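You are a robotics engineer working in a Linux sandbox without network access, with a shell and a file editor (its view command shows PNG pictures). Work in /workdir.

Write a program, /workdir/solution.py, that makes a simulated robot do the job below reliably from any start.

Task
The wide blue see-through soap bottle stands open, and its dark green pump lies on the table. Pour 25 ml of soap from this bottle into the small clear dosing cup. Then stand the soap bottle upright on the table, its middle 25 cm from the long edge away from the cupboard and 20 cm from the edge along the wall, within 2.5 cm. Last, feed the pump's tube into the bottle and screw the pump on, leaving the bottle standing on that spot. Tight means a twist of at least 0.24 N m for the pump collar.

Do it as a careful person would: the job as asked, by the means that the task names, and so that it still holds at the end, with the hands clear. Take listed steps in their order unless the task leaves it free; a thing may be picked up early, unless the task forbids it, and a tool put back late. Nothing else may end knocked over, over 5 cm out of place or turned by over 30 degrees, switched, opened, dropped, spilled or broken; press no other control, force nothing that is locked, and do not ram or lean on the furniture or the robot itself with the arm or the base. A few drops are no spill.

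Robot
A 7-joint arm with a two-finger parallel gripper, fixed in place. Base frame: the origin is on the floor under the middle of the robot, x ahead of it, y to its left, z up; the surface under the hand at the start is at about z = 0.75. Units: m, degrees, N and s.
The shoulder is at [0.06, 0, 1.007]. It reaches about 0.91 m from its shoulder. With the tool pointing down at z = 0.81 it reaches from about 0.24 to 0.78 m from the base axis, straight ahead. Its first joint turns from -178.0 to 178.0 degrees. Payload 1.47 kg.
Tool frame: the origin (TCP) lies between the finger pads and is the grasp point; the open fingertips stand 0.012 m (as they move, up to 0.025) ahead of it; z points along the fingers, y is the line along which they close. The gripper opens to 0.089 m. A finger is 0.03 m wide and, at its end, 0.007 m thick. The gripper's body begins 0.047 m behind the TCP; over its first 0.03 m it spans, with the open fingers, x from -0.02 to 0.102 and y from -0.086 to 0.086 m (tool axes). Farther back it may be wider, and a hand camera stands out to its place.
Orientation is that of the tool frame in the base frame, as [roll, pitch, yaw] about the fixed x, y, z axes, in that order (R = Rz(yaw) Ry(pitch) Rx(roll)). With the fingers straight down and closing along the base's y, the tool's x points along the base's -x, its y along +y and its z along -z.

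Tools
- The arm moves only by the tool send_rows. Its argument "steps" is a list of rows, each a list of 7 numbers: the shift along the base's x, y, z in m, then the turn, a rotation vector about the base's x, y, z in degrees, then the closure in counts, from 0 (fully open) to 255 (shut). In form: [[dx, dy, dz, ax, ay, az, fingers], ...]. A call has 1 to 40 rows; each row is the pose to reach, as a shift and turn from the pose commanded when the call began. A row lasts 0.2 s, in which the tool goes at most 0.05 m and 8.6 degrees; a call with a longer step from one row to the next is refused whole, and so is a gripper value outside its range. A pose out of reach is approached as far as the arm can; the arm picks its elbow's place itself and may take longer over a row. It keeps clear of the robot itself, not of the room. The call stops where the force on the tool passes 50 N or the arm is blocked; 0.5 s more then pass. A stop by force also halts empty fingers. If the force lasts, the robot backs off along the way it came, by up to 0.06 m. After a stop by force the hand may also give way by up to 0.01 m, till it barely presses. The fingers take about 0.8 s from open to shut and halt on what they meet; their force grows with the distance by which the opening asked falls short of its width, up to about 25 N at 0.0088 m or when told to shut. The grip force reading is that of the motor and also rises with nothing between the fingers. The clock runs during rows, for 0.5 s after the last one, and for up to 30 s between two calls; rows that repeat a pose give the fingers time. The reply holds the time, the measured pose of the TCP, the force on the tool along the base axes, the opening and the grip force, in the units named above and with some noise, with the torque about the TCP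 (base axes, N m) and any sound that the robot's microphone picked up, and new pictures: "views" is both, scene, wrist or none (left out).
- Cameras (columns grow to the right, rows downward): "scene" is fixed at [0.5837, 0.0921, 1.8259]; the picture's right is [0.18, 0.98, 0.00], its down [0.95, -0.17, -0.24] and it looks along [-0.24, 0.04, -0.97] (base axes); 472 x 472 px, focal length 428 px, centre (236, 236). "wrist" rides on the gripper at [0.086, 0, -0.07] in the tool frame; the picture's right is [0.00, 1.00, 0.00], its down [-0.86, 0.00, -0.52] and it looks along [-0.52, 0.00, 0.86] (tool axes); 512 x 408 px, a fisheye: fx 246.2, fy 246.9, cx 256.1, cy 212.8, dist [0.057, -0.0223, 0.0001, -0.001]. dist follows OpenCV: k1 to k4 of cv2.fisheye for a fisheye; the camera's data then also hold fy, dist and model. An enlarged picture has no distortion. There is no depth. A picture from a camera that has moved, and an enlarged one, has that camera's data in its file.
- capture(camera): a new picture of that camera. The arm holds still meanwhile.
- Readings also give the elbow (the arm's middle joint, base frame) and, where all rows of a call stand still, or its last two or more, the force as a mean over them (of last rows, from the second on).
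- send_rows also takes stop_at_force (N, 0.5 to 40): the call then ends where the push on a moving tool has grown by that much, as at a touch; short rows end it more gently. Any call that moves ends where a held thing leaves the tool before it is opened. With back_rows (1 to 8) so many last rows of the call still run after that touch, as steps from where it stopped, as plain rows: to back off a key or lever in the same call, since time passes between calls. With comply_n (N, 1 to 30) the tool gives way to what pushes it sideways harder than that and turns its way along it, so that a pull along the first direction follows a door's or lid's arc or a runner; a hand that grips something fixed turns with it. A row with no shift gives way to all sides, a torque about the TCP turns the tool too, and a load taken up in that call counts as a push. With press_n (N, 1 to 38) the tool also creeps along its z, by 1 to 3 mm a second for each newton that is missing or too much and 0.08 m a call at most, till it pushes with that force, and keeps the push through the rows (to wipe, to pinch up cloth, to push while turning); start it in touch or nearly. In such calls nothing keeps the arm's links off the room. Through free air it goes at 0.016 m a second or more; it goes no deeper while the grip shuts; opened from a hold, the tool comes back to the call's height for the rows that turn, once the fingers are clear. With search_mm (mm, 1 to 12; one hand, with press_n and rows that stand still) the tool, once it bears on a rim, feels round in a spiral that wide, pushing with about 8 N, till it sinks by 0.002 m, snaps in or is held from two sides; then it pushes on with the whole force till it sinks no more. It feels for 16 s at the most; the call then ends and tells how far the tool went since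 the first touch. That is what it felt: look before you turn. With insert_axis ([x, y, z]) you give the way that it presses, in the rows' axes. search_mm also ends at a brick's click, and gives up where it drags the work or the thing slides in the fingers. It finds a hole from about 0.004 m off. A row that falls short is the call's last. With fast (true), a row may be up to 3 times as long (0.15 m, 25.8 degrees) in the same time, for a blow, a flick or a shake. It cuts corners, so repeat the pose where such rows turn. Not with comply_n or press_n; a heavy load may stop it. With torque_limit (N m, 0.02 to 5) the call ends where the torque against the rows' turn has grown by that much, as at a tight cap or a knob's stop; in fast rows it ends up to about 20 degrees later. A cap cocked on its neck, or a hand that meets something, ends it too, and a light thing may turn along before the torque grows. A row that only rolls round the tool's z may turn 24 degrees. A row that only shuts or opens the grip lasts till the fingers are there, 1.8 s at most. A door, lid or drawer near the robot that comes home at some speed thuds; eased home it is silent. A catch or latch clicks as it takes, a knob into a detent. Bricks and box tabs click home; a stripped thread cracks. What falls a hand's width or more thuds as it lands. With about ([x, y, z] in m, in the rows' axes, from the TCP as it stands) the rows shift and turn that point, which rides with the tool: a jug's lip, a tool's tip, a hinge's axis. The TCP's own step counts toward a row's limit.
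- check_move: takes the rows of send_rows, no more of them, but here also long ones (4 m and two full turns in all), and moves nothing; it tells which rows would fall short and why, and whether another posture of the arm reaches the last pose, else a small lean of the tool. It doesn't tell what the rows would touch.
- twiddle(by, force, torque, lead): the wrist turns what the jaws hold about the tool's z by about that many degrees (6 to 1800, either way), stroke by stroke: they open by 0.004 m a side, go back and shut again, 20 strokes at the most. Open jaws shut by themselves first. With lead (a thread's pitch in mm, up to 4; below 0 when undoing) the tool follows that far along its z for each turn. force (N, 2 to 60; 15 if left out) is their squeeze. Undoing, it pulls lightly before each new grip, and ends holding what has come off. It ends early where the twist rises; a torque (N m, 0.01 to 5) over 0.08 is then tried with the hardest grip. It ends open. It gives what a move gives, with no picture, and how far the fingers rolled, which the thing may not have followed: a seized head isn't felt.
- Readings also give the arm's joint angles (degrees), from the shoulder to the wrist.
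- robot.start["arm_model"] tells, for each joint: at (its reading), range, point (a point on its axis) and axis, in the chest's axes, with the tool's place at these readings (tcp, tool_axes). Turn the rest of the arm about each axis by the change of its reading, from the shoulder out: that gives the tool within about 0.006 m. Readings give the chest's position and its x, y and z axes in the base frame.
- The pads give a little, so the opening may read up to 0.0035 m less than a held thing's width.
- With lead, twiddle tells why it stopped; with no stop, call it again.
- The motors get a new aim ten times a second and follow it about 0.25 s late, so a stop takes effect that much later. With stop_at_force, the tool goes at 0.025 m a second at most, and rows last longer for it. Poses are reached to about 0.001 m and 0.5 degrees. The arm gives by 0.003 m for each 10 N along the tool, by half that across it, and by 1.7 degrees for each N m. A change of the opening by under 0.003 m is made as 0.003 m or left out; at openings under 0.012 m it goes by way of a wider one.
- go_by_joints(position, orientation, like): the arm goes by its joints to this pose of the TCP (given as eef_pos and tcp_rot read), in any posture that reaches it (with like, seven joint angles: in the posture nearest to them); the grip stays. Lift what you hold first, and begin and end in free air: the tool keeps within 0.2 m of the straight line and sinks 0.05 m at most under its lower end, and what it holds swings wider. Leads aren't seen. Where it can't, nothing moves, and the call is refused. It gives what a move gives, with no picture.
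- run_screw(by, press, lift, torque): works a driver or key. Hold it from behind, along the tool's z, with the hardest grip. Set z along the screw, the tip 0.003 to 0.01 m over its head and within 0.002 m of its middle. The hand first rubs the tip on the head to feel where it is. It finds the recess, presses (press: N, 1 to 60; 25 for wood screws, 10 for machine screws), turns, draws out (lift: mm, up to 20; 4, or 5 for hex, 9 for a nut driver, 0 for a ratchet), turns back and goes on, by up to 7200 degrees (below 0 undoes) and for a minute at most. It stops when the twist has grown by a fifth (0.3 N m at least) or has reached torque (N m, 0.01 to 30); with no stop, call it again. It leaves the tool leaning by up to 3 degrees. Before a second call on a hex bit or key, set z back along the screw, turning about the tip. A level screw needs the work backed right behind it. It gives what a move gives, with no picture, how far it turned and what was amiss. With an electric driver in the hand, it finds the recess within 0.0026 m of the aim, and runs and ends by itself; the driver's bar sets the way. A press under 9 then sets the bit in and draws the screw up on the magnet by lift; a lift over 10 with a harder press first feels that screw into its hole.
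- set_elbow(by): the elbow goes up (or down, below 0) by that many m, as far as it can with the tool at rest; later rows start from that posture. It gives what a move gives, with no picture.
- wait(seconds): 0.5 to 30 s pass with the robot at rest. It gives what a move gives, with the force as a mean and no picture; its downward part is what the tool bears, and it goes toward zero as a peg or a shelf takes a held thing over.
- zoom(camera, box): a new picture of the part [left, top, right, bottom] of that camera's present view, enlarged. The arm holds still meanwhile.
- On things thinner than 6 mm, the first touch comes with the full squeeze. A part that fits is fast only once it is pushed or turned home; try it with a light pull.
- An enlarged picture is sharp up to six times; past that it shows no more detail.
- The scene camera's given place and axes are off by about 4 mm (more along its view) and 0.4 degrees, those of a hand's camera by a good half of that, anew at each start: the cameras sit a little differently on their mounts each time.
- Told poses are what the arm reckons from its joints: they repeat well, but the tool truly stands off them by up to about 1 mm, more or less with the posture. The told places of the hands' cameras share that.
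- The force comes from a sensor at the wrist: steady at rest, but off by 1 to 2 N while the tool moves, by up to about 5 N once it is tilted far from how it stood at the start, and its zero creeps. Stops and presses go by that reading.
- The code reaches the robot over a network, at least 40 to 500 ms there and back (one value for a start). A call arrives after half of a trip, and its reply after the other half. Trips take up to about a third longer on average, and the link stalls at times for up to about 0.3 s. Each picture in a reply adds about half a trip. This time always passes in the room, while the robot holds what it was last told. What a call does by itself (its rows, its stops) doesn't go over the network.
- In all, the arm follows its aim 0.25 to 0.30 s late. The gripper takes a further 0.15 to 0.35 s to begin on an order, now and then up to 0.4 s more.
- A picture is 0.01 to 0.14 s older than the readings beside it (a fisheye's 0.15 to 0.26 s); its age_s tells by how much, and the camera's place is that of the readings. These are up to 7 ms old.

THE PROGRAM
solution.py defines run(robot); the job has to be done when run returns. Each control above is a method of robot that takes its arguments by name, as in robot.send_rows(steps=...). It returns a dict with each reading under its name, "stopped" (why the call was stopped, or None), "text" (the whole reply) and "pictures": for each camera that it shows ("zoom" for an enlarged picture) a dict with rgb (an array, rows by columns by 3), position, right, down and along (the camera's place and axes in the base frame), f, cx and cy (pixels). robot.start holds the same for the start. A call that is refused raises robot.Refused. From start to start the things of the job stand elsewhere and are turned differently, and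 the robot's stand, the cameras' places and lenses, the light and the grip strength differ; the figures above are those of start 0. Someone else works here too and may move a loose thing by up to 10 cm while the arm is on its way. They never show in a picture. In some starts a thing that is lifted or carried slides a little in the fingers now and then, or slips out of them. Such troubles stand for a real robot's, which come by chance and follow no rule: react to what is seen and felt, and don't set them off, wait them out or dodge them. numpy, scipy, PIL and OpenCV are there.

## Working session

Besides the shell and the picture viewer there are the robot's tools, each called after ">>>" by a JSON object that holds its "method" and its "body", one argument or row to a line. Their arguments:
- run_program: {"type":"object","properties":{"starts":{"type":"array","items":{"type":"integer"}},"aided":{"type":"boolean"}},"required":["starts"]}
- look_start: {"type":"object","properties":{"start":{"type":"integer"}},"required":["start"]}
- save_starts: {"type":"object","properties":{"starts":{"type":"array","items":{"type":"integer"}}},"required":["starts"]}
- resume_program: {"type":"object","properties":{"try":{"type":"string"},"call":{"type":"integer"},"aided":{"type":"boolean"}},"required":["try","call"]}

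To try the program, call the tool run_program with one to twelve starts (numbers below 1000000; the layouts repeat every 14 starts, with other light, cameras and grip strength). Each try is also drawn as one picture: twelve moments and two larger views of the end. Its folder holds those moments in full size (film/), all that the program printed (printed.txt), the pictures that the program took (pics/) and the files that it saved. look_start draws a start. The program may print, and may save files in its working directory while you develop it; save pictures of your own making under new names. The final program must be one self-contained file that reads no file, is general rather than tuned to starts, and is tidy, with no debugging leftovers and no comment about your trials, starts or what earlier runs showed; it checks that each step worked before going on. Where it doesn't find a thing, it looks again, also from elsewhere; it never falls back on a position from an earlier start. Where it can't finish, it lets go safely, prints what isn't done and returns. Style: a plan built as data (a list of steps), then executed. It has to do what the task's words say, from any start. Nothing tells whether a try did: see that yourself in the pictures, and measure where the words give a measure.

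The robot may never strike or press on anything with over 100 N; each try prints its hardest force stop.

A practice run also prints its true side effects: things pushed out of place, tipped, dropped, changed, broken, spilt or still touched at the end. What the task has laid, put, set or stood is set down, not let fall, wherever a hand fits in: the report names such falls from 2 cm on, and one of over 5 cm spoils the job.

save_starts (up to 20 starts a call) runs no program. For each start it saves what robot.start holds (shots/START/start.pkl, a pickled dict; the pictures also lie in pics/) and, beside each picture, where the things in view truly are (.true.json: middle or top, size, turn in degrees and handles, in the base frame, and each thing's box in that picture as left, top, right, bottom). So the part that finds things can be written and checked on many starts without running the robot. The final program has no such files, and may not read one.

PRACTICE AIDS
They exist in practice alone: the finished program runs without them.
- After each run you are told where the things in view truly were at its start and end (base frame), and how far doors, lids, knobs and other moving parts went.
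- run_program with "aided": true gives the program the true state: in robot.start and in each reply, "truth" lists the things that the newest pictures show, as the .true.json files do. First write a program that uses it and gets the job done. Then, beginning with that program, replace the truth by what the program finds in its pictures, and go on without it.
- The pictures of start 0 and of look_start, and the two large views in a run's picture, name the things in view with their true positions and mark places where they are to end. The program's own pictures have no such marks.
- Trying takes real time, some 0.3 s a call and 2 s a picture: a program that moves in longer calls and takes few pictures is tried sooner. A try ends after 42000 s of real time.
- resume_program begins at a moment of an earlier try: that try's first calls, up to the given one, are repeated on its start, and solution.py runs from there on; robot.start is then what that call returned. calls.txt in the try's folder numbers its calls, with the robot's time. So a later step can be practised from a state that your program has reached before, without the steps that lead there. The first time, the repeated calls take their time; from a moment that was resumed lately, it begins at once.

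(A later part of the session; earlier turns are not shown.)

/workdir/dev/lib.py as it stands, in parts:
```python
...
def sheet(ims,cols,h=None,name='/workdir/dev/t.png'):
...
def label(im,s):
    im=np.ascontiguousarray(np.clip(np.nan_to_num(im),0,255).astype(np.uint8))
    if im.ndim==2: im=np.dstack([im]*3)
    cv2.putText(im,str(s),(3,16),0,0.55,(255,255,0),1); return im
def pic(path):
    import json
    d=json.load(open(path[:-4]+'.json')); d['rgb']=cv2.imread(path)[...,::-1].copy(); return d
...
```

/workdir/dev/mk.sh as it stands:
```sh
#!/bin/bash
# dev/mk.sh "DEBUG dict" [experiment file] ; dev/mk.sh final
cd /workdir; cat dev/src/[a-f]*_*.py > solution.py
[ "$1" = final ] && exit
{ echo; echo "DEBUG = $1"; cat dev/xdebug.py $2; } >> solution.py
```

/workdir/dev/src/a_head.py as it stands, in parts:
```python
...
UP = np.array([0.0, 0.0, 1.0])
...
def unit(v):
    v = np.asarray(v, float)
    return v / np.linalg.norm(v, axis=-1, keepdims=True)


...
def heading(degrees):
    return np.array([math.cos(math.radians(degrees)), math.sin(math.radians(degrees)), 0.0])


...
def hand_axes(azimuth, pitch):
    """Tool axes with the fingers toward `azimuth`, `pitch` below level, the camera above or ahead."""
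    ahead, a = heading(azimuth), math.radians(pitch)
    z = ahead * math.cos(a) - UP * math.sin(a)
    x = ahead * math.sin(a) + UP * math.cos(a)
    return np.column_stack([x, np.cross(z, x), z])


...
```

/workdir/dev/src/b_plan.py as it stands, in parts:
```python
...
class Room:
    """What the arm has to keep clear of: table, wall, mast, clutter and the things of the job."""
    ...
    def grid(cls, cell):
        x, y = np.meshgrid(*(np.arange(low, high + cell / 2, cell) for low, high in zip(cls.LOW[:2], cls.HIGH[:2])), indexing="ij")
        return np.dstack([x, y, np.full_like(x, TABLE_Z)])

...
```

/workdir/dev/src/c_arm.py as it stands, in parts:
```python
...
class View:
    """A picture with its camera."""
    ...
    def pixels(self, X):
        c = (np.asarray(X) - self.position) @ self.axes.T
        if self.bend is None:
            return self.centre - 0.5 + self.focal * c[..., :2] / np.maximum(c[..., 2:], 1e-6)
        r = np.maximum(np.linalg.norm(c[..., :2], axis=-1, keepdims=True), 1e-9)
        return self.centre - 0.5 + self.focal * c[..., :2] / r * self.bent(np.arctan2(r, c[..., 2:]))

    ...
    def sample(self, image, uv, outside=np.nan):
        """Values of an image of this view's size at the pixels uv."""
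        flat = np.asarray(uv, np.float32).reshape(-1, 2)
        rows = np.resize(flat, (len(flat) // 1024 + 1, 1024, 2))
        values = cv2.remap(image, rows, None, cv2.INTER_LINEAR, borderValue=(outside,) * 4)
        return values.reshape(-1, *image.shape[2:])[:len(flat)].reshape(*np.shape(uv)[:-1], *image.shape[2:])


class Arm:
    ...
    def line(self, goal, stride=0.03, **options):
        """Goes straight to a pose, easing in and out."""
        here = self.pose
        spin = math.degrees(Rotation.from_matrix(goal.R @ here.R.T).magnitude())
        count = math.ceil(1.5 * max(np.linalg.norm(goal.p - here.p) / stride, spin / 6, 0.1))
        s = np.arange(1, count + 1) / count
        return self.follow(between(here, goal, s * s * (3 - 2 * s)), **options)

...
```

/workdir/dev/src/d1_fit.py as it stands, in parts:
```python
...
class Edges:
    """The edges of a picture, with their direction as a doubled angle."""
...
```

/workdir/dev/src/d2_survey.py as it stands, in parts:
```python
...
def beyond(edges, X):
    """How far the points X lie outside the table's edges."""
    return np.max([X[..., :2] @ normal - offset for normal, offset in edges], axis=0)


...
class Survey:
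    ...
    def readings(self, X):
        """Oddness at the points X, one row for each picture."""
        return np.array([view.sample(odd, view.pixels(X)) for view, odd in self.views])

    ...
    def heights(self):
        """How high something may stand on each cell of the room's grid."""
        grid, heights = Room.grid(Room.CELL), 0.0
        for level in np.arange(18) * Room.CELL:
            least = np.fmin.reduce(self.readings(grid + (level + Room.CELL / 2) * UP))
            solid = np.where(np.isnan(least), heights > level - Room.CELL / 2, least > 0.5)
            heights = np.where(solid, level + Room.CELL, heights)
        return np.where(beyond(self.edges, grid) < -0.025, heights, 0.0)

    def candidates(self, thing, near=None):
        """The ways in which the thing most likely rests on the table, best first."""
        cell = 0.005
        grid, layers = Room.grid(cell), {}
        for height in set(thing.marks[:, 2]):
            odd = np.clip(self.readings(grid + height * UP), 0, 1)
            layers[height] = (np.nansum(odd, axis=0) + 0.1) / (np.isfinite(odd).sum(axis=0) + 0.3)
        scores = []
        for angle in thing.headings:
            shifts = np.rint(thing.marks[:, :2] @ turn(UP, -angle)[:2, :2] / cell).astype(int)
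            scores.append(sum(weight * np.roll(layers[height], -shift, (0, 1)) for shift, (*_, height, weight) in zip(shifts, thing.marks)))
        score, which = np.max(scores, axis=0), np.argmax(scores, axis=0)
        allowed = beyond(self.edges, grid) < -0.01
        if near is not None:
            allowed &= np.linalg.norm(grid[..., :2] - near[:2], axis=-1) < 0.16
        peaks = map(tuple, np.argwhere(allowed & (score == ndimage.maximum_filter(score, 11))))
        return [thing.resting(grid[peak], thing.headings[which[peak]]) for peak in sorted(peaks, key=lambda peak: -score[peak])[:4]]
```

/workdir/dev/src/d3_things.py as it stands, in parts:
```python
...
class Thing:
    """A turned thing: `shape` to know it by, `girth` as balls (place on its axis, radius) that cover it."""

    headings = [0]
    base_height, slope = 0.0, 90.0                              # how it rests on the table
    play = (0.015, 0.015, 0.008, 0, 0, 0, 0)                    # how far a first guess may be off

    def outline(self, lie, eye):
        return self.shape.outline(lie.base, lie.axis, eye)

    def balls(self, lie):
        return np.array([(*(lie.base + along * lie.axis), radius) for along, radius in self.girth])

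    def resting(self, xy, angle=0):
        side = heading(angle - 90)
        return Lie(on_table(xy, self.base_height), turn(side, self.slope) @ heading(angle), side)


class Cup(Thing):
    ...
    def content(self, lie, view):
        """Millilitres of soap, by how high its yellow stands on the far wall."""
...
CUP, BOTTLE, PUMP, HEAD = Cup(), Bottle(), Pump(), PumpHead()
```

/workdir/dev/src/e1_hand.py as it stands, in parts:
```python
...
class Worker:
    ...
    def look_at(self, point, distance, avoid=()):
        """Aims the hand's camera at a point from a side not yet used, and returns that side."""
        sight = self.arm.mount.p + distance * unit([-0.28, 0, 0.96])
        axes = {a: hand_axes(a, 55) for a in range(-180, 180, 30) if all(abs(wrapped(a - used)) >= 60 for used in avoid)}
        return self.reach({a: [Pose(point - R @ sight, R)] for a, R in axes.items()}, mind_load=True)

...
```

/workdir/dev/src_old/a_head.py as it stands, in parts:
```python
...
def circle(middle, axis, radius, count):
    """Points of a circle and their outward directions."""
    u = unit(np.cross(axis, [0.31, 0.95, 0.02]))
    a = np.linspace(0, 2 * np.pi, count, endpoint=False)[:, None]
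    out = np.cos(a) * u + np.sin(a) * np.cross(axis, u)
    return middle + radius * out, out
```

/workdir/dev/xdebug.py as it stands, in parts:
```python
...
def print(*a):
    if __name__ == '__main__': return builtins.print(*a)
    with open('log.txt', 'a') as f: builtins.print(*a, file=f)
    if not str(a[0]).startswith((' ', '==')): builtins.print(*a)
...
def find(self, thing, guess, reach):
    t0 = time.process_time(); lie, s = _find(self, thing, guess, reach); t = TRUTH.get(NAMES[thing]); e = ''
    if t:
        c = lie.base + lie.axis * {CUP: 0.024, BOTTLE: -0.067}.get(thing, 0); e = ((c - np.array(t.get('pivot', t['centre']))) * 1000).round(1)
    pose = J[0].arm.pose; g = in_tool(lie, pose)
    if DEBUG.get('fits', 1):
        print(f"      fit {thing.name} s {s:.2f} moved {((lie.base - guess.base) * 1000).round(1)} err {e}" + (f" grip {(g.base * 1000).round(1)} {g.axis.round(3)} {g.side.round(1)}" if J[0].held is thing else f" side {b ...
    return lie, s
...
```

View /workdir/dev/t.png

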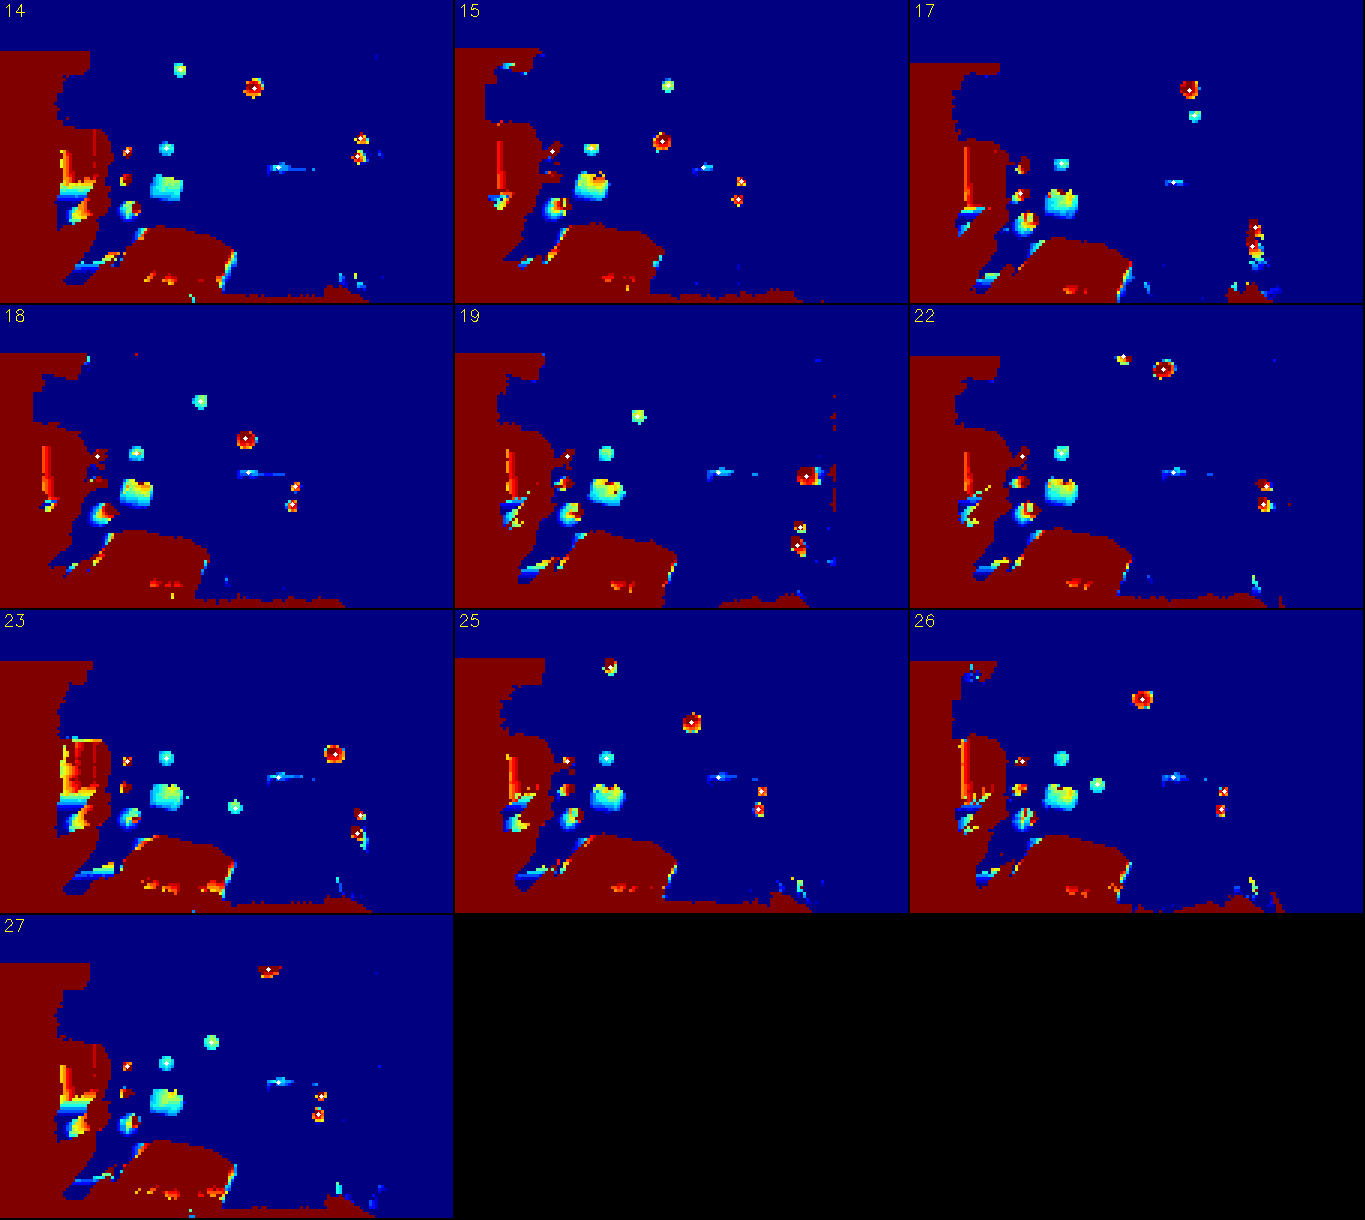

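```bash
cd /workdir && cat > dev/ed.py <<'E'
import glob
def sub(a,b,count=1):
    hits=[f for f in sorted(glob.glob('/workdir/dev/src/*.py')) if a in open(f).read()]
    assert len(hits)==1,(hits,a); s=open(hits[0]).read(); assert count==0 or s.count(a)==count,(s.count(a),a); open(hits[0],'w').write(s.replace(a,b))
def cut(a,z,b):
    hits=[f for f in sorted(glob.glob('/workdir/dev/src/*.py')) if a in open(f).read()]
    assert len(hits)==1,(hits,a); s=open(hits[0]).read(); i=s.index(a); j=s.index(z,i+1) if z else len(s); open(hits[0],'w').write(s[:i]+b+s[j:])
E
python3 - <<'E'
exec(open('/workdir/dev/ed.py').read())
cut('        grid, heights = Room.grid(Room.CELL), 0.0','    def candidates','''        grid, votes = Room.grid(Room.CELL), []
        for level in (np.arange(15) + 0.5) * Room.CELL:
            odd = self.readings(grid + level * UP)
            seen_through = np.nansum(np.clip((0.6 - odd) / 0.3, 0, 1), axis=0)
            votes.append(np.where(np.isfinite(odd).any(axis=0), np.maximum(1 - seen_through, -0.5), 0.001))
        heights = np.argmax(np.cumsum([0 * votes[0], *votes], axis=0), axis=0) * Room.CELL
        return np.where(beyond(self.edges, grid) < -0.035, heights, 0.0)

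''')
sub('hand_axes(a, 55) for a in range(-180, 180, 30)','hand_axes(a, 68) for a in range(-180, 180, 30)')
sub('play = (0.015, 0.015, 0.008, 0, 0, 0, 0) ','play = (0.015, 0.015, 0.013, 0, 0, 0, 0) ')
E
dev/mk.sh "dict(save=['look over','pick up','stand','feed','screw'])"; python3 -c "import solution"
```

```text
(no output)
```

>>> {"method": "run_program", "body": {
  "starts": [26],
  "aided": true
}}

```text
start 26: the program ran to its end; ended at 514 s after 320 calls; force stops 0; side effects: none; picture: runs/020_start26/film.png
truly, at the start (base frame, m): soap pump bottle middle [0.393, 0.07, 0.817], turned 81.0 degrees; dosing cup middle [0.678, -0.079, 0.774], turned -80.0 degrees; table top top [0.7, -0.025, 0.75], turned 0.0 degrees; jar lid middle [0.59, -0.2, 0.779], turned 0.0 degrees; bottle cap middle [0.6, -0.33, 0.831], turned -85.0 degrees; medium travel bottle middle [0.6, -0.33, 0.793], turned -85.0 degrees; sponge middle [0.72, -0.2, 0.766]; soap pump middle [0.656, 0.151, 0.76], slid to -0.0 (shut 0.0, open 0.011)
truly, at the end (base frame, m): soap pump bottle middle [0.485, 0.407, 0.817], turned -30.0 degrees; dosing cup middle [0.678, -0.079, 0.774], turned -80.0 degrees; table top top [0.7, -0.025, 0.75], turned 0.0 degrees; soap pump middle [0.661, 0.165, 0.76], slid to -0.0 (shut 0.0, open 0.011); pump swivel middle [0.657, 0.185, 0.763], turned to -0.4 degrees (shut 0.0, open 360.0); pump collar middle [0.657, 0.252, 0.771], turned 1.0 degrees; white spray button middle [0.699, 0.343, 0.859], slid to -0.0 (shut 0.0, open 0.005); spray hood middle [0.699, 0.343, 0.856], turned -25.0 degrees; spray top middle [0.699, 0.343, 0.803], turned -25.0 degrees; blue spray button middle [0.761, 0.333, 0.874], slid to -0.0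 (shut 0.0, open 0.005); spray top middle [0.761, 0.333, 0.811], turned 20.0 degrees; slim spray bottle middle [0.699, 0.343, 0.795], turned -25.0 degrees; tall spray bottle middle [0.761, 0.333, 0.803], turned 20.0 degrees; jar lid middle [0.59, -0.2, 0.779], turned 0.0 degrees; sponge middle [0.72, -0.2, 0.766]
truly, parts that move: soap pump slides from 0 (shut) to 11 (open) mm: -0 at the start, -0 to -0 on the way, -0 at the end; white spray button slides from 0 (shut) to 5 (open) mm: -0 at the start, -0 to -0 on the way, -0 at the end; pump swivel turns from 0 (shut) to 360 (open) degrees: -0 at the start, -0.4 to -0 on the way, -0.4 at the end; blue spray button slides from 0 (shut) to 5 (open) mm: -0 at the start, -0 to -0 on the way, -0 at the end; kitchen scale tare button slides from 0 (shut) to 2 (open) mm: -0 at the start, -0 to -0 on the way, -0 at the end
pour the dose into the cup: only 22.5 ml are in the cup
feed the tube into the bottle: the soap bottle is not where it was
feed the tube into the bottle: the soap bottle is not where it was
feed the tube into the bottle: the soap bottle is not where it was
feed the tube into the bottle: the soap bottle is not where it was
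feed the tube into the bottle: the soap bottle is not where it was
feed the tube into the bottle: the soap bottle is not where it was
feed the tube into the bottle: the soap bottle is not where it was
feed the tube into the bottle: the soap bottle is not where it was
Not done: find the soap bottle; pick up the bottle; pick up the pump; feed the tube into the bottle; screw the pump down; tighten the collar; check the work and take the hand away
```

```bash
cd /workdir && cut -c1-190 $(ls -d runs/* | tail -1)/log.txt | awk '/fit/{n++} /==/{n=0} !(/fit/ && n>12)' | head -150
```

```text
== look over the table t 0.0
   saved 47.6
== find the dosing cup t 47.6
      fit dosing cup s 0.20 moved [-0.8 -3.6 -2.1] err [ -88.8 -124.6   -2.1] 0.2s
      fit dosing cup s 1.04 moved [0.1 0.3 4.1] err [ 2.1 -0.7  4.1] 0.2s
== check the hand's camera t 52.8
      fit dosing cup s 1.05 moved [-0.2 -0.3  0.3] err [ 1.9 -1.   4.4] 0.2s
      fit dosing cup s 1.04 moved [ 0.5 -1.6  0.2] err [ 2.4 -2.6  4.6] 0.2s
      fit dosing cup s 1.04 moved [-1.5 -0.8 -0.3] err [ 0.9 -3.4  4.3] 0.2s
   camera [ 3.1132 -0.2032 -3.5226]
== measure out the bottle's spot t 62.1
   spot err [6.1082 7.0067]
== find the soap bottle t 69.2
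      fit soap bottle s 0.79 moved [-1.3  4.  -1.9] err [ 0.7 -1.  -1.9] 0.9s
== pick up the bottle t 74.1
      fit soap bottle s 0.86 moved [-0.3  0.3  1.2] err [ 0.4 -0.7 -0.7] 0.9s
      fit soap bottle s 0.77 moved [ 0.2 -0.4  0.3] err [ 0.6 -1.  -0.4] 0.8s
      fit soap bottle s 0.81 moved [-0.2  0.1  0.2] err [ 0.4 -1.  -0.3] 0.7s
      fit soap bottle s 0.66 moved [ 0.5  0.4 -2.5] err [ 0.9  0.3 -2.5] grip [ 45.1   0.2 -26.3] [ 0.813 -0.003 -0.582] [-0.6  0.1 -0.8] 1.1s
   saved 95.0
== pour the dose into the cup t 95.0
      fit dosing cup s 1.02 moved [-0.1  0.1  0.6] err [ 0.6 -1.8  0.6] 0.2s
      fit soap bottle s 0.69 moved [4.2 2.7 3.5] err [ 0.9 -2.6 -1.2] grip [ 41.2  -0.9 -31. ] [ 0.76   0.007 -0.65 ] [-0.6  0.1 -0.8] 1.0s
      dose 0.00 t 104.9 tilt 35.2 hand 40.70
      fit dosing cup s 0.98 moved [-0.5  0.  -0.3] err [ 0.2 -1.8  0.3] 0.2s
      fit soap bottle s 0.72 moved [-0.6 -0.2  1.1] err [ 1.4 -1.5 -0.8] grip [ 41.7  -0.6 -32.1] [ 0.766  0.009 -0.643] [-0.6  0.1 -0.8] 1.0s
      dose 0.00 t 108.5 tilt 55.6 hand 60.60
      fit dosing cup s 0.84 moved [ 0.2  0.2 -1.2] err [ 0.4 -1.6 -0.9] 0.3s
      fit soap bottle s 0.70 moved [ 0.1  0.1 -0.6] err [ 2.  -1.7 -2.1] grip [ 41.7  -0.6 -31.5] [ 0.753  0.009 -0.658] [-0.7  0.1 -0.8] 1.0s
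      dose 0.00 t 111.8 tilt 68.6 hand 74.80
      fit dosing cup s 0.83 moved [ 0.4 -0.1  0.8] err [ 0.8 -1.7 -0.1] 0.2s
      fit soap bottle s 0.68 moved [ 0.3 -0.3  1. ] err [ 1.2 -1.9 -2.1] grip [ 41.4  -1.  -32.4] [ 0.75   0.002 -0.661] [-0.7  0.1 -0.7] 1.0s
      dose 0.00 t 116.7 tilt 69.8 hand 76.20
      fit dosing cup s 0.83 moved [-0.2  0.3 -0.2] err [ 0.6 -1.4 -0.3] 0.2s
      fit soap bottle s 0.69 moved [-0.4  0.4 -0.6] err [ 0.7 -0.9 -1.8] grip [ 41.7  -0.5 -31.9] [ 0.752 -0.001 -0.66 ] [-0.7 -0.1 -0.7] 1.0s
      dose 0.00 t 121.6 tilt 70.7 hand 77.00
      fit dosing cup s 0.82 moved [ 0.  -0.1  0. ] err [ 0.6 -1.5 -0.3] 0.3s
      fit soap bottle s 0.68 moved [0.8 0.7 0.3] err [ 2.2 -0.8 -1.7] grip [ 40.6  -0.6 -31.8] [ 0.756 -0.003 -0.655] [-0.7 -0.1 -0.8] 1.0s
      dose 0.00 t 126.6 tilt 72.7 hand 78.60
      dose 0.00 t 131.4 tilt 73.9 hand 79.70
      dose 0.00 t 136.4 tilt 75.0 hand 81.10
      dose 0.00 t 141.2 tilt 76.3 hand 82.40
      dose 0.00 t 146.2 tilt 77.6 hand 83.60
      dose 0.00 t 151.2 tilt 78.5 hand 84.50
      dose 0.00 t 156.1 tilt 80.9 hand 86.10
      dose 0.00 t 161.1 tilt 82.0 hand 87.20
      dose 0.00 t 166.0 tilt 79.5 hand 88.60
      dose 0.00 t 170.9 tilt 80.3 hand 89.50
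      dose 0.00 t 175.8 tilt 81.4 hand 90.90
      dose 0.00 t 180.9 tilt 82.3 hand 92.40
      dose 0.00 t 185.8 tilt 83.4 hand 93.50
      dose 0.00 t 190.9 tilt 84.4 hand 94.50
      dose 0.00 t 195.9 tilt 85.8 hand 96.00
      dose 0.00 t 200.8 tilt 87.0 hand 97.10
      dose 0.00 t 206.0 tilt 88.5 hand 98.50
      dose 0.00 t 210.9 tilt 89.7 hand 99.80
      dose 8.15 t 215.8 tilt 91.2 hand 101.10
      dose 12.10 t 220.7 tilt 91.0 hand 101.10
      dose 15.73 t 225.5 tilt 91.7 hand 101.50
      dose 15.98 t 230.4 tilt 91.6 hand 101.50
      dose 22.19 t 235.2 tilt 92.3 hand 102.40
      dose 22.47 t 240.5 tilt 82.3 hand 92.40
pour the dose into the cup: only 22.5 ml are in the cup
== pour the dose into the cup t 249.2
      fit dosing cup s 0.77 moved [-0.3 -0.3  0.7] err [ 0.4 -2.   0.5] 0.2s
      fit soap bottle s 0.67 moved [-0.5 -0.8  0.8] err [ 1.5 -1.7 -1. ] grip [ 39.   -0.8 -34. ] [ 0.723  0.013 -0.691] [-0.7  0.  -0.7] 1.0s
      dose 26.64 t 250.7 tilt 41.4 hand 50.10
      fit dosing cup s 0.82 moved [-0.3 -0.2 -0.2] err [ 0.2 -2.1  0.2] 0.2s
      fit soap bottle s 0.69 moved [-0.4 -0.3 -0. ] err [ 1.4 -1.5 -1. ] grip [ 39.5  -0.7 -34.1] [ 0.721  0.009 -0.693] [-0.7  0.3 -0.7] 1.0s
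      dose 26.08 t 254.2 tilt 55.0 hand 63.80
      fit dosing cup s 0.66 moved [ 0.8  0.8 -0.2] err [ 1.  -1.4  0.1] 0.3s
      fit soap bottle s 0.77 moved [1.  1.1 0.8] err [ 2.3 -0.1 -0.9] grip [ 38.   -0.6 -33.6] [ 0.708 -0.002 -0.706] [-0.7  0.4 -0.7] 1.0s
      dose 25.25 t 258.6 tilt 90.5 hand 100.40
      fit dosing cup s 0.67 moved [-0.3 -0.2  0.2] err [ 0.7 -1.6  0.2] 0.3s
      fit soap bottle s 0.79 moved [-0.1  0.1  0. ] err [ 2.3 -0.1 -0.6] grip [ 37.9  -0.5 -33.6] [ 0.71  -0.003 -0.705] [-0.7  0.4 -0.7] 1.0s
      dose 25.39 t 263.4 tilt 90.6 hand 100.40
      fit dosing cup s 0.71 moved [-0.   0.  -0.2] err [ 0.7 -1.6 -0. ] 0.3s
      fit soap bottle s 0.70 moved [-0.7 -0.7  0. ] err [ 2.2 -1.8 -0.8] grip [ 38.7  -0.5 -34.2] [ 0.716  0.01  -0.698] [-0.7  0.3 -0.7] 1.0s
      dose 24.97 t 268.7 tilt 81.3 hand 90.50
== stand the bottle on its spot t 274.9
      fit soap bottle s 0.64 moved [ -6.1   1.4 -10.5] err [ 1.4 -1.2 -3.1] grip [ 26.8  -0.5 -31.4] [ 0.676 -0.005 -0.737] [-0.7  0.2 -0.7] 1.1s
   send_rows{'stop_at_force': 3.5} t 285.3 p [0.4872, 0.4064, 0.8389] rot [-179.5, -42.4, -15.3] F [0.2, -0.8, 0.6] T [0.08, 0.05, 0.1] w 0.0609 24.8 stopped in row 8: the force on the tool 
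      fit soap bottle s 0.72 moved [ 1.4 -1.  -1.2] err [ 2.5 -1.  -1.2] 0.8s
   saved 294.4
== find the pump t 294.4
      fit pump s 0.72 moved [ 4.3  5.  -0.5] err [ 1.3  1.  -0.5] side 1 ax [0.02 0.99 0.15] 1.1s
== pick up the pump t 300.8
      fit pump s 0.76 moved [-0.2 -0.3 -1.4] err [ 1.1  0.7 -1.9] side 2 ax [0.02 0.99 0.16] 1.1s
      fit pump s 0.70 moved [-0.4 -0.4  1. ] err [ 0.6  0.3 -0.9] side -4 ax [0.02 0.99 0.13] 1.1s
      fit pump s 0.65 moved [0.4 0.5 1. ] err [1.  0.8 0.1] side -3 ax [0.02 0.99 0.11] 1.1s
      fit pump s 0.61 moved [-0.4  0.6 -0. ] err [1.3 1.2 0.2] grip [-7.4  0.3 15. ] [ 0.986 -0.001  0.165] [ 0.1  0.9 -0.5] 1.2s
   saved 325.9
== feed the tube into the bottle t 325.9
      fit pump s 0.64 moved [-1.2  2.1  2.5] err [-1.2  1.7  0.6] grip [-10.3   0.3  17. ] [ 0.979 -0.001  0.202] [ 0.2  0.6 -0.8] 1.1s
      fit soap bottle s 0.39 moved [-4.5  6.5 -2.8] err [-2.   5.5 -4.1] 0.7s
feed the tube into the bottle: the soap bottle is not where it was
   saved 338.6
== find the soap bottle t 338.6
      fit soap bottle s 0.67 moved [ 1.6  1.4 -2. ] err [ 1.6 -0.6 -2. ] 0.7s
== feed the tube into the bottle t 348.8
      fit pump s 0.59 moved [ 0.2 -0.3 -1.2] err [1.1 2.1 0.6] grip [-9.   0.1 16.9] [ 0.988 -0.003  0.155] [ 0.1  0.8 -0.6] 1.1s
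      fit soap bottle s 0.31 moved [-0.8  5.3  0.2] err [ 0.8  4.6 -1.8] 0.7s
feed the tube into the bottle: the soap bottle is not where it was
   saved 360.3
== find the soap bottle t 360.3
      fit soap bottle s 0.49 moved [-3.3 -3.7 -1.7] err [ 1.7 -0.7 -1.7] 0.7s
== feed the tube into the bottle t 370.6
      fit pump s 0.55 moved [-0.7 -0.8 -0. ] err [ 1.1  1.2 -0.2] grip [-8.8  0.6 16. ] [ 0.998 -0.005  0.062] [-0.   0.8  0.6] 1.1s
      fit soap bottle s 0.25 moved [-0.3  5.9 -0.3] err [ 1.4  5.2 -2.1] 0.7s
feed the tube into the bottle: the soap bottle is not where it was
   saved 383.2
== find the soap bottle t 383.2
      fit soap bottle s 0.54 moved [-3.2 10.1 -0.6] err [ 1.8 -1.9 -0.6] 0.7s
== feed the tube into the bottle t 393.1
      fit pump s 0.58 moved [ 1.6 -1.3  1.1] err [ 4.5 -2.   1.4] grip [-10.   -0.3  17.8] [ 0.997 -0.003  0.078] [-0.   0.9  0.5] 1.1s
      fit soap bottle s 0.21 moved [14.1 -1.5 -5.4] err [15.9 -3.4 -5.9] 0.7s
feed the tube into the bottle: the soap bottle is not where it was
   saved 404.8
== find the soap bottle t 404.8
      fit soap bottle s 0.66 moved [ 6.5 -3.9 -1.9] err [ 1.5 -0.9 -1.9] 0.8s
== feed the tube into the bottle t 414.9
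      fit pump s 0.61 moved [-2.1 -0.5 -1.8] err [ 3.4 -1.6  0.1] grip [-8.1 -0.7 15.8] [ 1.    -0.    -0.002] [0.  0.9 0.5] 1.1s
      fit soap bottle s 0.06 moved [ 8.1  0.5 -1.3] err [ 9.6 -0.4 -3.2] 0.7s
feed the tube into the bottle: the soap bottle is not where it was
   saved 426.6
== find the soap bottle t 426.6
      fit soap bottle s 0.68 moved [ 6.3 10.9  0.6] err [ 1.3 -1.1  0.6] 0.8s
== feed the tube into the bottle t 436.7
      fit pump s 0.57 moved [-0.5  0.8  1. ] err [52.1  3.7 40.8] grip [-9.1 -0.2 16.5] [ 0.993  0.001 -0.116] [0.1 0.4 0.9] 1.1s
      fit soap bottle s 0.14 moved [ 2.  15.  -6.1] err [ 3.3 13.9 -5.5] 0.7s
feed the tube into the bottle: the soap bottle is not where it was
   saved 448.1
== find the soap bottle t 448.1
      fit soap bottle s 0.49 moved [-2.9 -4.1 -2.3] err [ 2.1 -1.1 -2.3] 0.7s
== feed the tube into the bottle t 458.2
      fit pump s 0.52 moved [-0.5  0.1 -0.1] err [29.8  3.5 39.8] grip [-9.   0.3 16.5] [ 0.985 -0.004 -0.175] [0.1 0.7 0.7] 1.1s
      fit soap bottle s 0.04 moved [ 12.2   1.7 -13. ] err [ 14.3   0.6 -15.3] 0.7s
feed the tube into the bottle: the soap bottle is not where it was
   saved 471.2
== find the soap bottle t 471.2
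      fit soap bottle s 0.48 moved [-2.3 -8.6 -1.7] err [ 2.7 -0.6 -1.7] 0.8s
== feed the tube into the bottle t 481.4
      fit pump s 0.60 moved [ 0.5 -0.9 -2.2] err [54.2  1.5 38. ] grip [-7.1 -0.2 15.2] [ 0.977 -0.001 -0.213] [0.1 0.8 0.6] 1.1s
      fit soap bottle s 0.01 moved [13.3 15.  11.5] err [16.  14.4  9.8] 0.7s
feed the tube into the bottle: the soap bottle is not where it was
   saved 494.1
== let go t 494.1
      fit pump s 0.50 moved [ 0.1 -0.3  2. ] err [ 217.2 -145.8 -174.7] grip [-7.4 -0.2 13.1] [ 0.973  0.009 -0.23 ] [0.2 0.5 0.8] 1.1s
   send_rows{'stop_at_force': 3.5} t 505.6 p [0.6542, 0.1825, 0.7814] rot [179.9, 4.2, 89.5] F [-0.7, -0.5, 0.8] T [0.06, -0.04, -0.01] w 0.0269 27.9 stopped in row 6: the force on the tool 
   send_rows{'stop_at_force': 3.5} t 506.8 p [0.6548, 0.1832, 0.7813] rot [179.9, 4.2, 89.5] F [-0.7, 0.0, 1.1] T [-0.03, -0.02, 0.0] w 0.0269 27.9 stopped in row 2: the force on the tool ch
```

```bash
cd /workdir && R=runs/020_start26; awk '$4=="zoom"||$4=="capture"{n++; print n, $0}' $R/calls.txt | awk '$3>225 && $3<342' | tr '\n' ';'; ls $R/pics | sed -n '1,6p'; ls $R/pics/*.png | wc -l; ls $R/pics/*zoom.png | wc -l;  grep -c zoom $R/calls.txt
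```

```text
48 136 225.8 s zoom;49 139 230.6 s zoom;50 142 235.4 s zoom;51 145 240.7 s zoom;52 151 251.0 s zoom;53 153 254.4 s zoom;54 155 258.8 s zoom;55 158 263.6 s zoom;56 161 268.9 s zoom;57 168 279.9 s zoom;58 175 292.3 s zoom;59 180 301.0 s zoom;60 184 309.3 s zoom;61 186 313.3 s zoom;62 189 317.6 s zoom;63 192 323.3 s zoom;64 197 332.8 s zoom;000_scene.json
000_scene.png
000_wrist.json
000_wrist.png
006_wrist.json
006_wrist.png
110
68
68
```

```bash
cd /workdir && cat > dev/zs.py <<'E'
import sys,glob,cv2,numpy as np
exec(open('/workdir/dev/lib.py').read())
def zooms(run):
    ts=[float(l.split()[1]) for l in open(f'/workdir/runs/{run}/calls.txt') if l.split()[3]=='zoom']
    fs=sorted(glob.glob(f'/workdir/runs/{run}/pics/*zoom.png'),key=lambda f:int(f.split('/')[-1].split('_')[0]))
    return list(zip(ts[-len(fs):],fs))
def zoom_at(run,t): return min(zooms(run),key=lambda z:abs(z[0]-t))
if __name__=='__main__' and len(sys.argv)>3:
    run=sys.argv[1]; cols=int(sys.argv[2]); ims=[]
    for t in sys.argv[4:]:
        t,f=zoom_at(run,float(t)); ims.append(label(np.clip(pic(f)['rgb']*1.25,0,255),t))
    sheet(ims,cols,int(sys.argv[3]))
E
python3 dev/zs.py 020_start26 4 380 216 230 235 240 251 259 269 333
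```

```text
(no output)
```

View /workdir/dev/t.png

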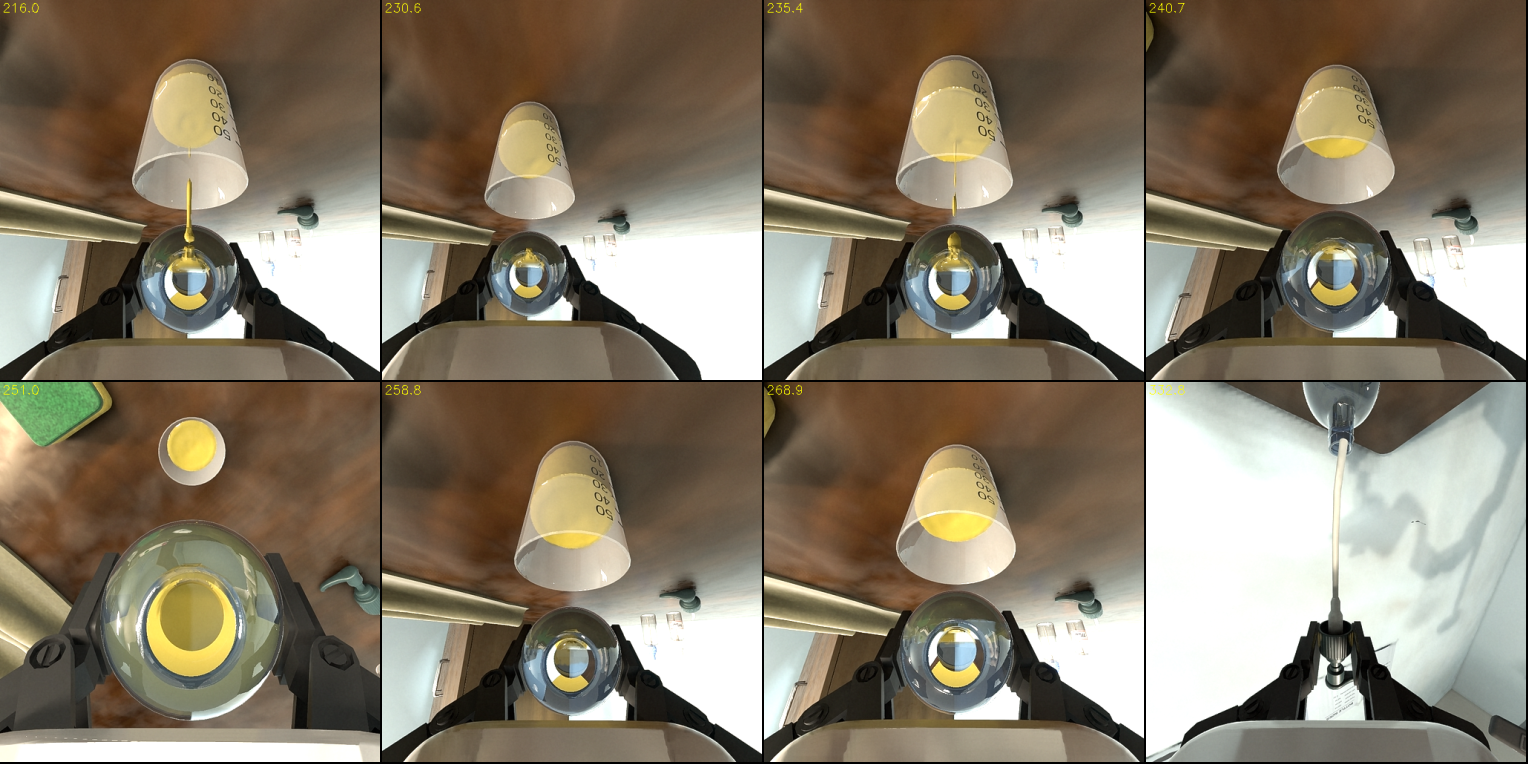

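```bash
cd /workdir && cat > dev/v16.py <<'E'
exec(open('/workdir/dev/zs.py').read())
ims=[]
for t in (235.4,240.7,258.8,268.9):
    v=View(pic(zoom_at('020_start26',t)[1])); E=Edges(v)
    lie,s=E.find(CUP,CUP.resting([0.678,-0.079]),CUP.play); b=lie.base
    H,A=np.meshgrid(np.arange(0,0.048,0.0001),np.radians(np.arange(-90,270,1)),indexing='ij')
    away=unit((b-v.position)*[1,1,0]); out=np.cos(A)[...,None]*away+np.sin(A)[...,None]*np.cross(UP,away)
    im=v.sample(v.rgb,v.pixels(b+H[...,None]*UP+(np.where(np.cos(A)>0,0.01765,0.01835)+0.127*H)[...,None]*out),0)
    r,g,bl=np.moveaxis(np.log(im+4),-1,0); f=g-bl-1.1*(r-g)
    print(t,b,round(s,2),CUP.content(lie,v),'eye',(v.position-b).round(3),np.median(f[:,np.r_[40:78,103:141]],axis=1)[150:250:5].round(2))
    im=np.ascontiguousarray(im.clip(0,255).astype(np.uint8))
    for k in range(0,48,5): cv2.line(im,(0,k*10),(15,k*10),(255,0,0),1); cv2.putText(im,str(k),(17,k*10+4),0,0.4,(255,0,0),1)
    ims.append(im)
sheet(ims,4)
E
python3 dev/v16.py
```

```text
235.4 [ 0.6756 -0.0839  0.7499] 0.63 22.194444444444446 eye [-0.041 -0.042  0.076] [0.29 0.35 0.36 0.36 0.42 0.42 0.31 0.23 0.13 0.08 0.05 0.05 0.04 0.04 0.04 0.03 0.04 0.04 0.04 0.04]
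240.7 [ 0.6757 -0.0841  0.7507] 0.7 22.333333333333336 eye [-0.041 -0.042  0.085] [0.74 0.73 0.73 0.71 0.67 0.59 0.45 0.28 0.15 0.08 0.05 0.05 0.04 0.04 0.04 0.04 0.04 0.04 0.04 0.04]
258.8 [ 0.6758 -0.0838  0.7503] 0.66 25.25 eye [-0.04  -0.041  0.078] [0.73 0.73 0.73 0.73 0.73 0.72 0.72 0.71 0.69 0.6  0.45 0.3  0.15 0.08 0.05 0.04 0.04 0.04 0.04 0.04]
268.9 [ 0.6757 -0.084   0.751 ] 0.71 24.97222222222222 eye [-0.04  -0.04   0.088] [0.73 0.73 0.73 0.73 0.72 0.73 0.72 0.72 0.7  0.61 0.45 0.25 0.11 0.06 0.04 0.04 0.04 0.04 0.04 0.04]
```

View /workdir/dev/t.png

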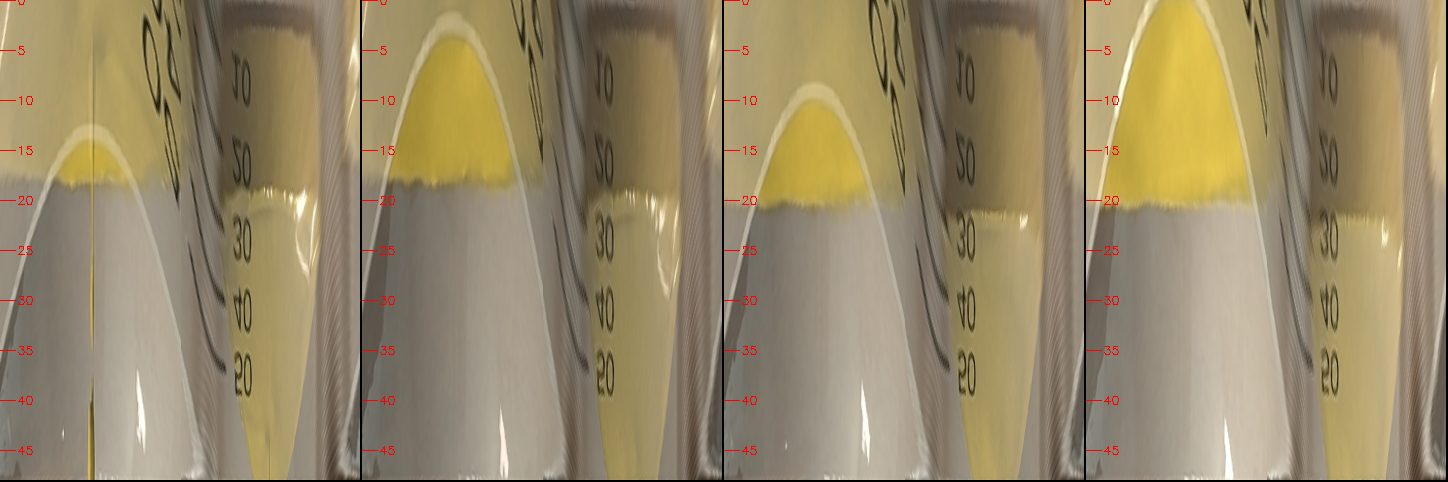

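```bash
cd /workdir && cat > dev/v17.py <<'E'
exec(open('/workdir/dev/zs.py').read())
ims=[]
for t in (240.7,251,254.4,258.8):
    v=View(pic(zoom_at('020_start26',t)[1])); E=Edges(v)
    lie,s=E.find(CUP,CUP.resting([0.678,-0.079]),CUP.play); b=lie.base
    k=5; im=cv2.resize(v.rgb.astype(np.uint8),None,fx=k,fy=k,interpolation=cv2.INTER_CUBIC)
    for h,col in ((0.0185,(255,0,0)),(0.0208,(0,0,255))):
        P=b+h*UP+(0.01765+0.127*h)*np.array([heading(a) for a in range(0,360,10)])
        for u,w in (v.pixels(P)+0.5)*k: cv2.circle(im,(int(u),int(w)),2,col,-1)
    u,w=((v.pixels(b+0.022*UP)+0.5)*k).astype(int); r=int(0.03*v.focal[0]/np.linalg.norm(b-v.position)*k*1.2)
    ims.append(im[max(0,w-r):w+r,u-r:u+r]); print(t,b,(v.position-b).round(3))
sheet(ims,4,400)
E
python3 dev/v17.py; sed -n 142,156p runs/020_start26/calls.txt | tr '\n' ';'
```

```text
240.7 [ 0.6757 -0.0841  0.7507] [-0.041 -0.042  0.085]
251 [ 0.6766 -0.0831  0.7543] [-0.026 -0.025  0.235]
254.4 [ 0.6758 -0.0839  0.7532] [-0.031 -0.031  0.174]
258.8 [ 0.6758 -0.0838  0.7503] [-0.04  -0.041  0.078]
142 235.4 s zoom;143 238.3 s send_rows;144 240.5 s wait;145 240.7 s zoom;146 243.9 s wait;147 245.7 s send_rows;148 247.4 s send_rows;149 249.2 s send_rows;150 250.7 s go_by_joints;151 251.0 s zoom;152 254.2 s send_rows;153 254.4 s zoom;154 258.6 s send_rows;155 258.8 s zoom;156 261.2 s send_rows;
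```

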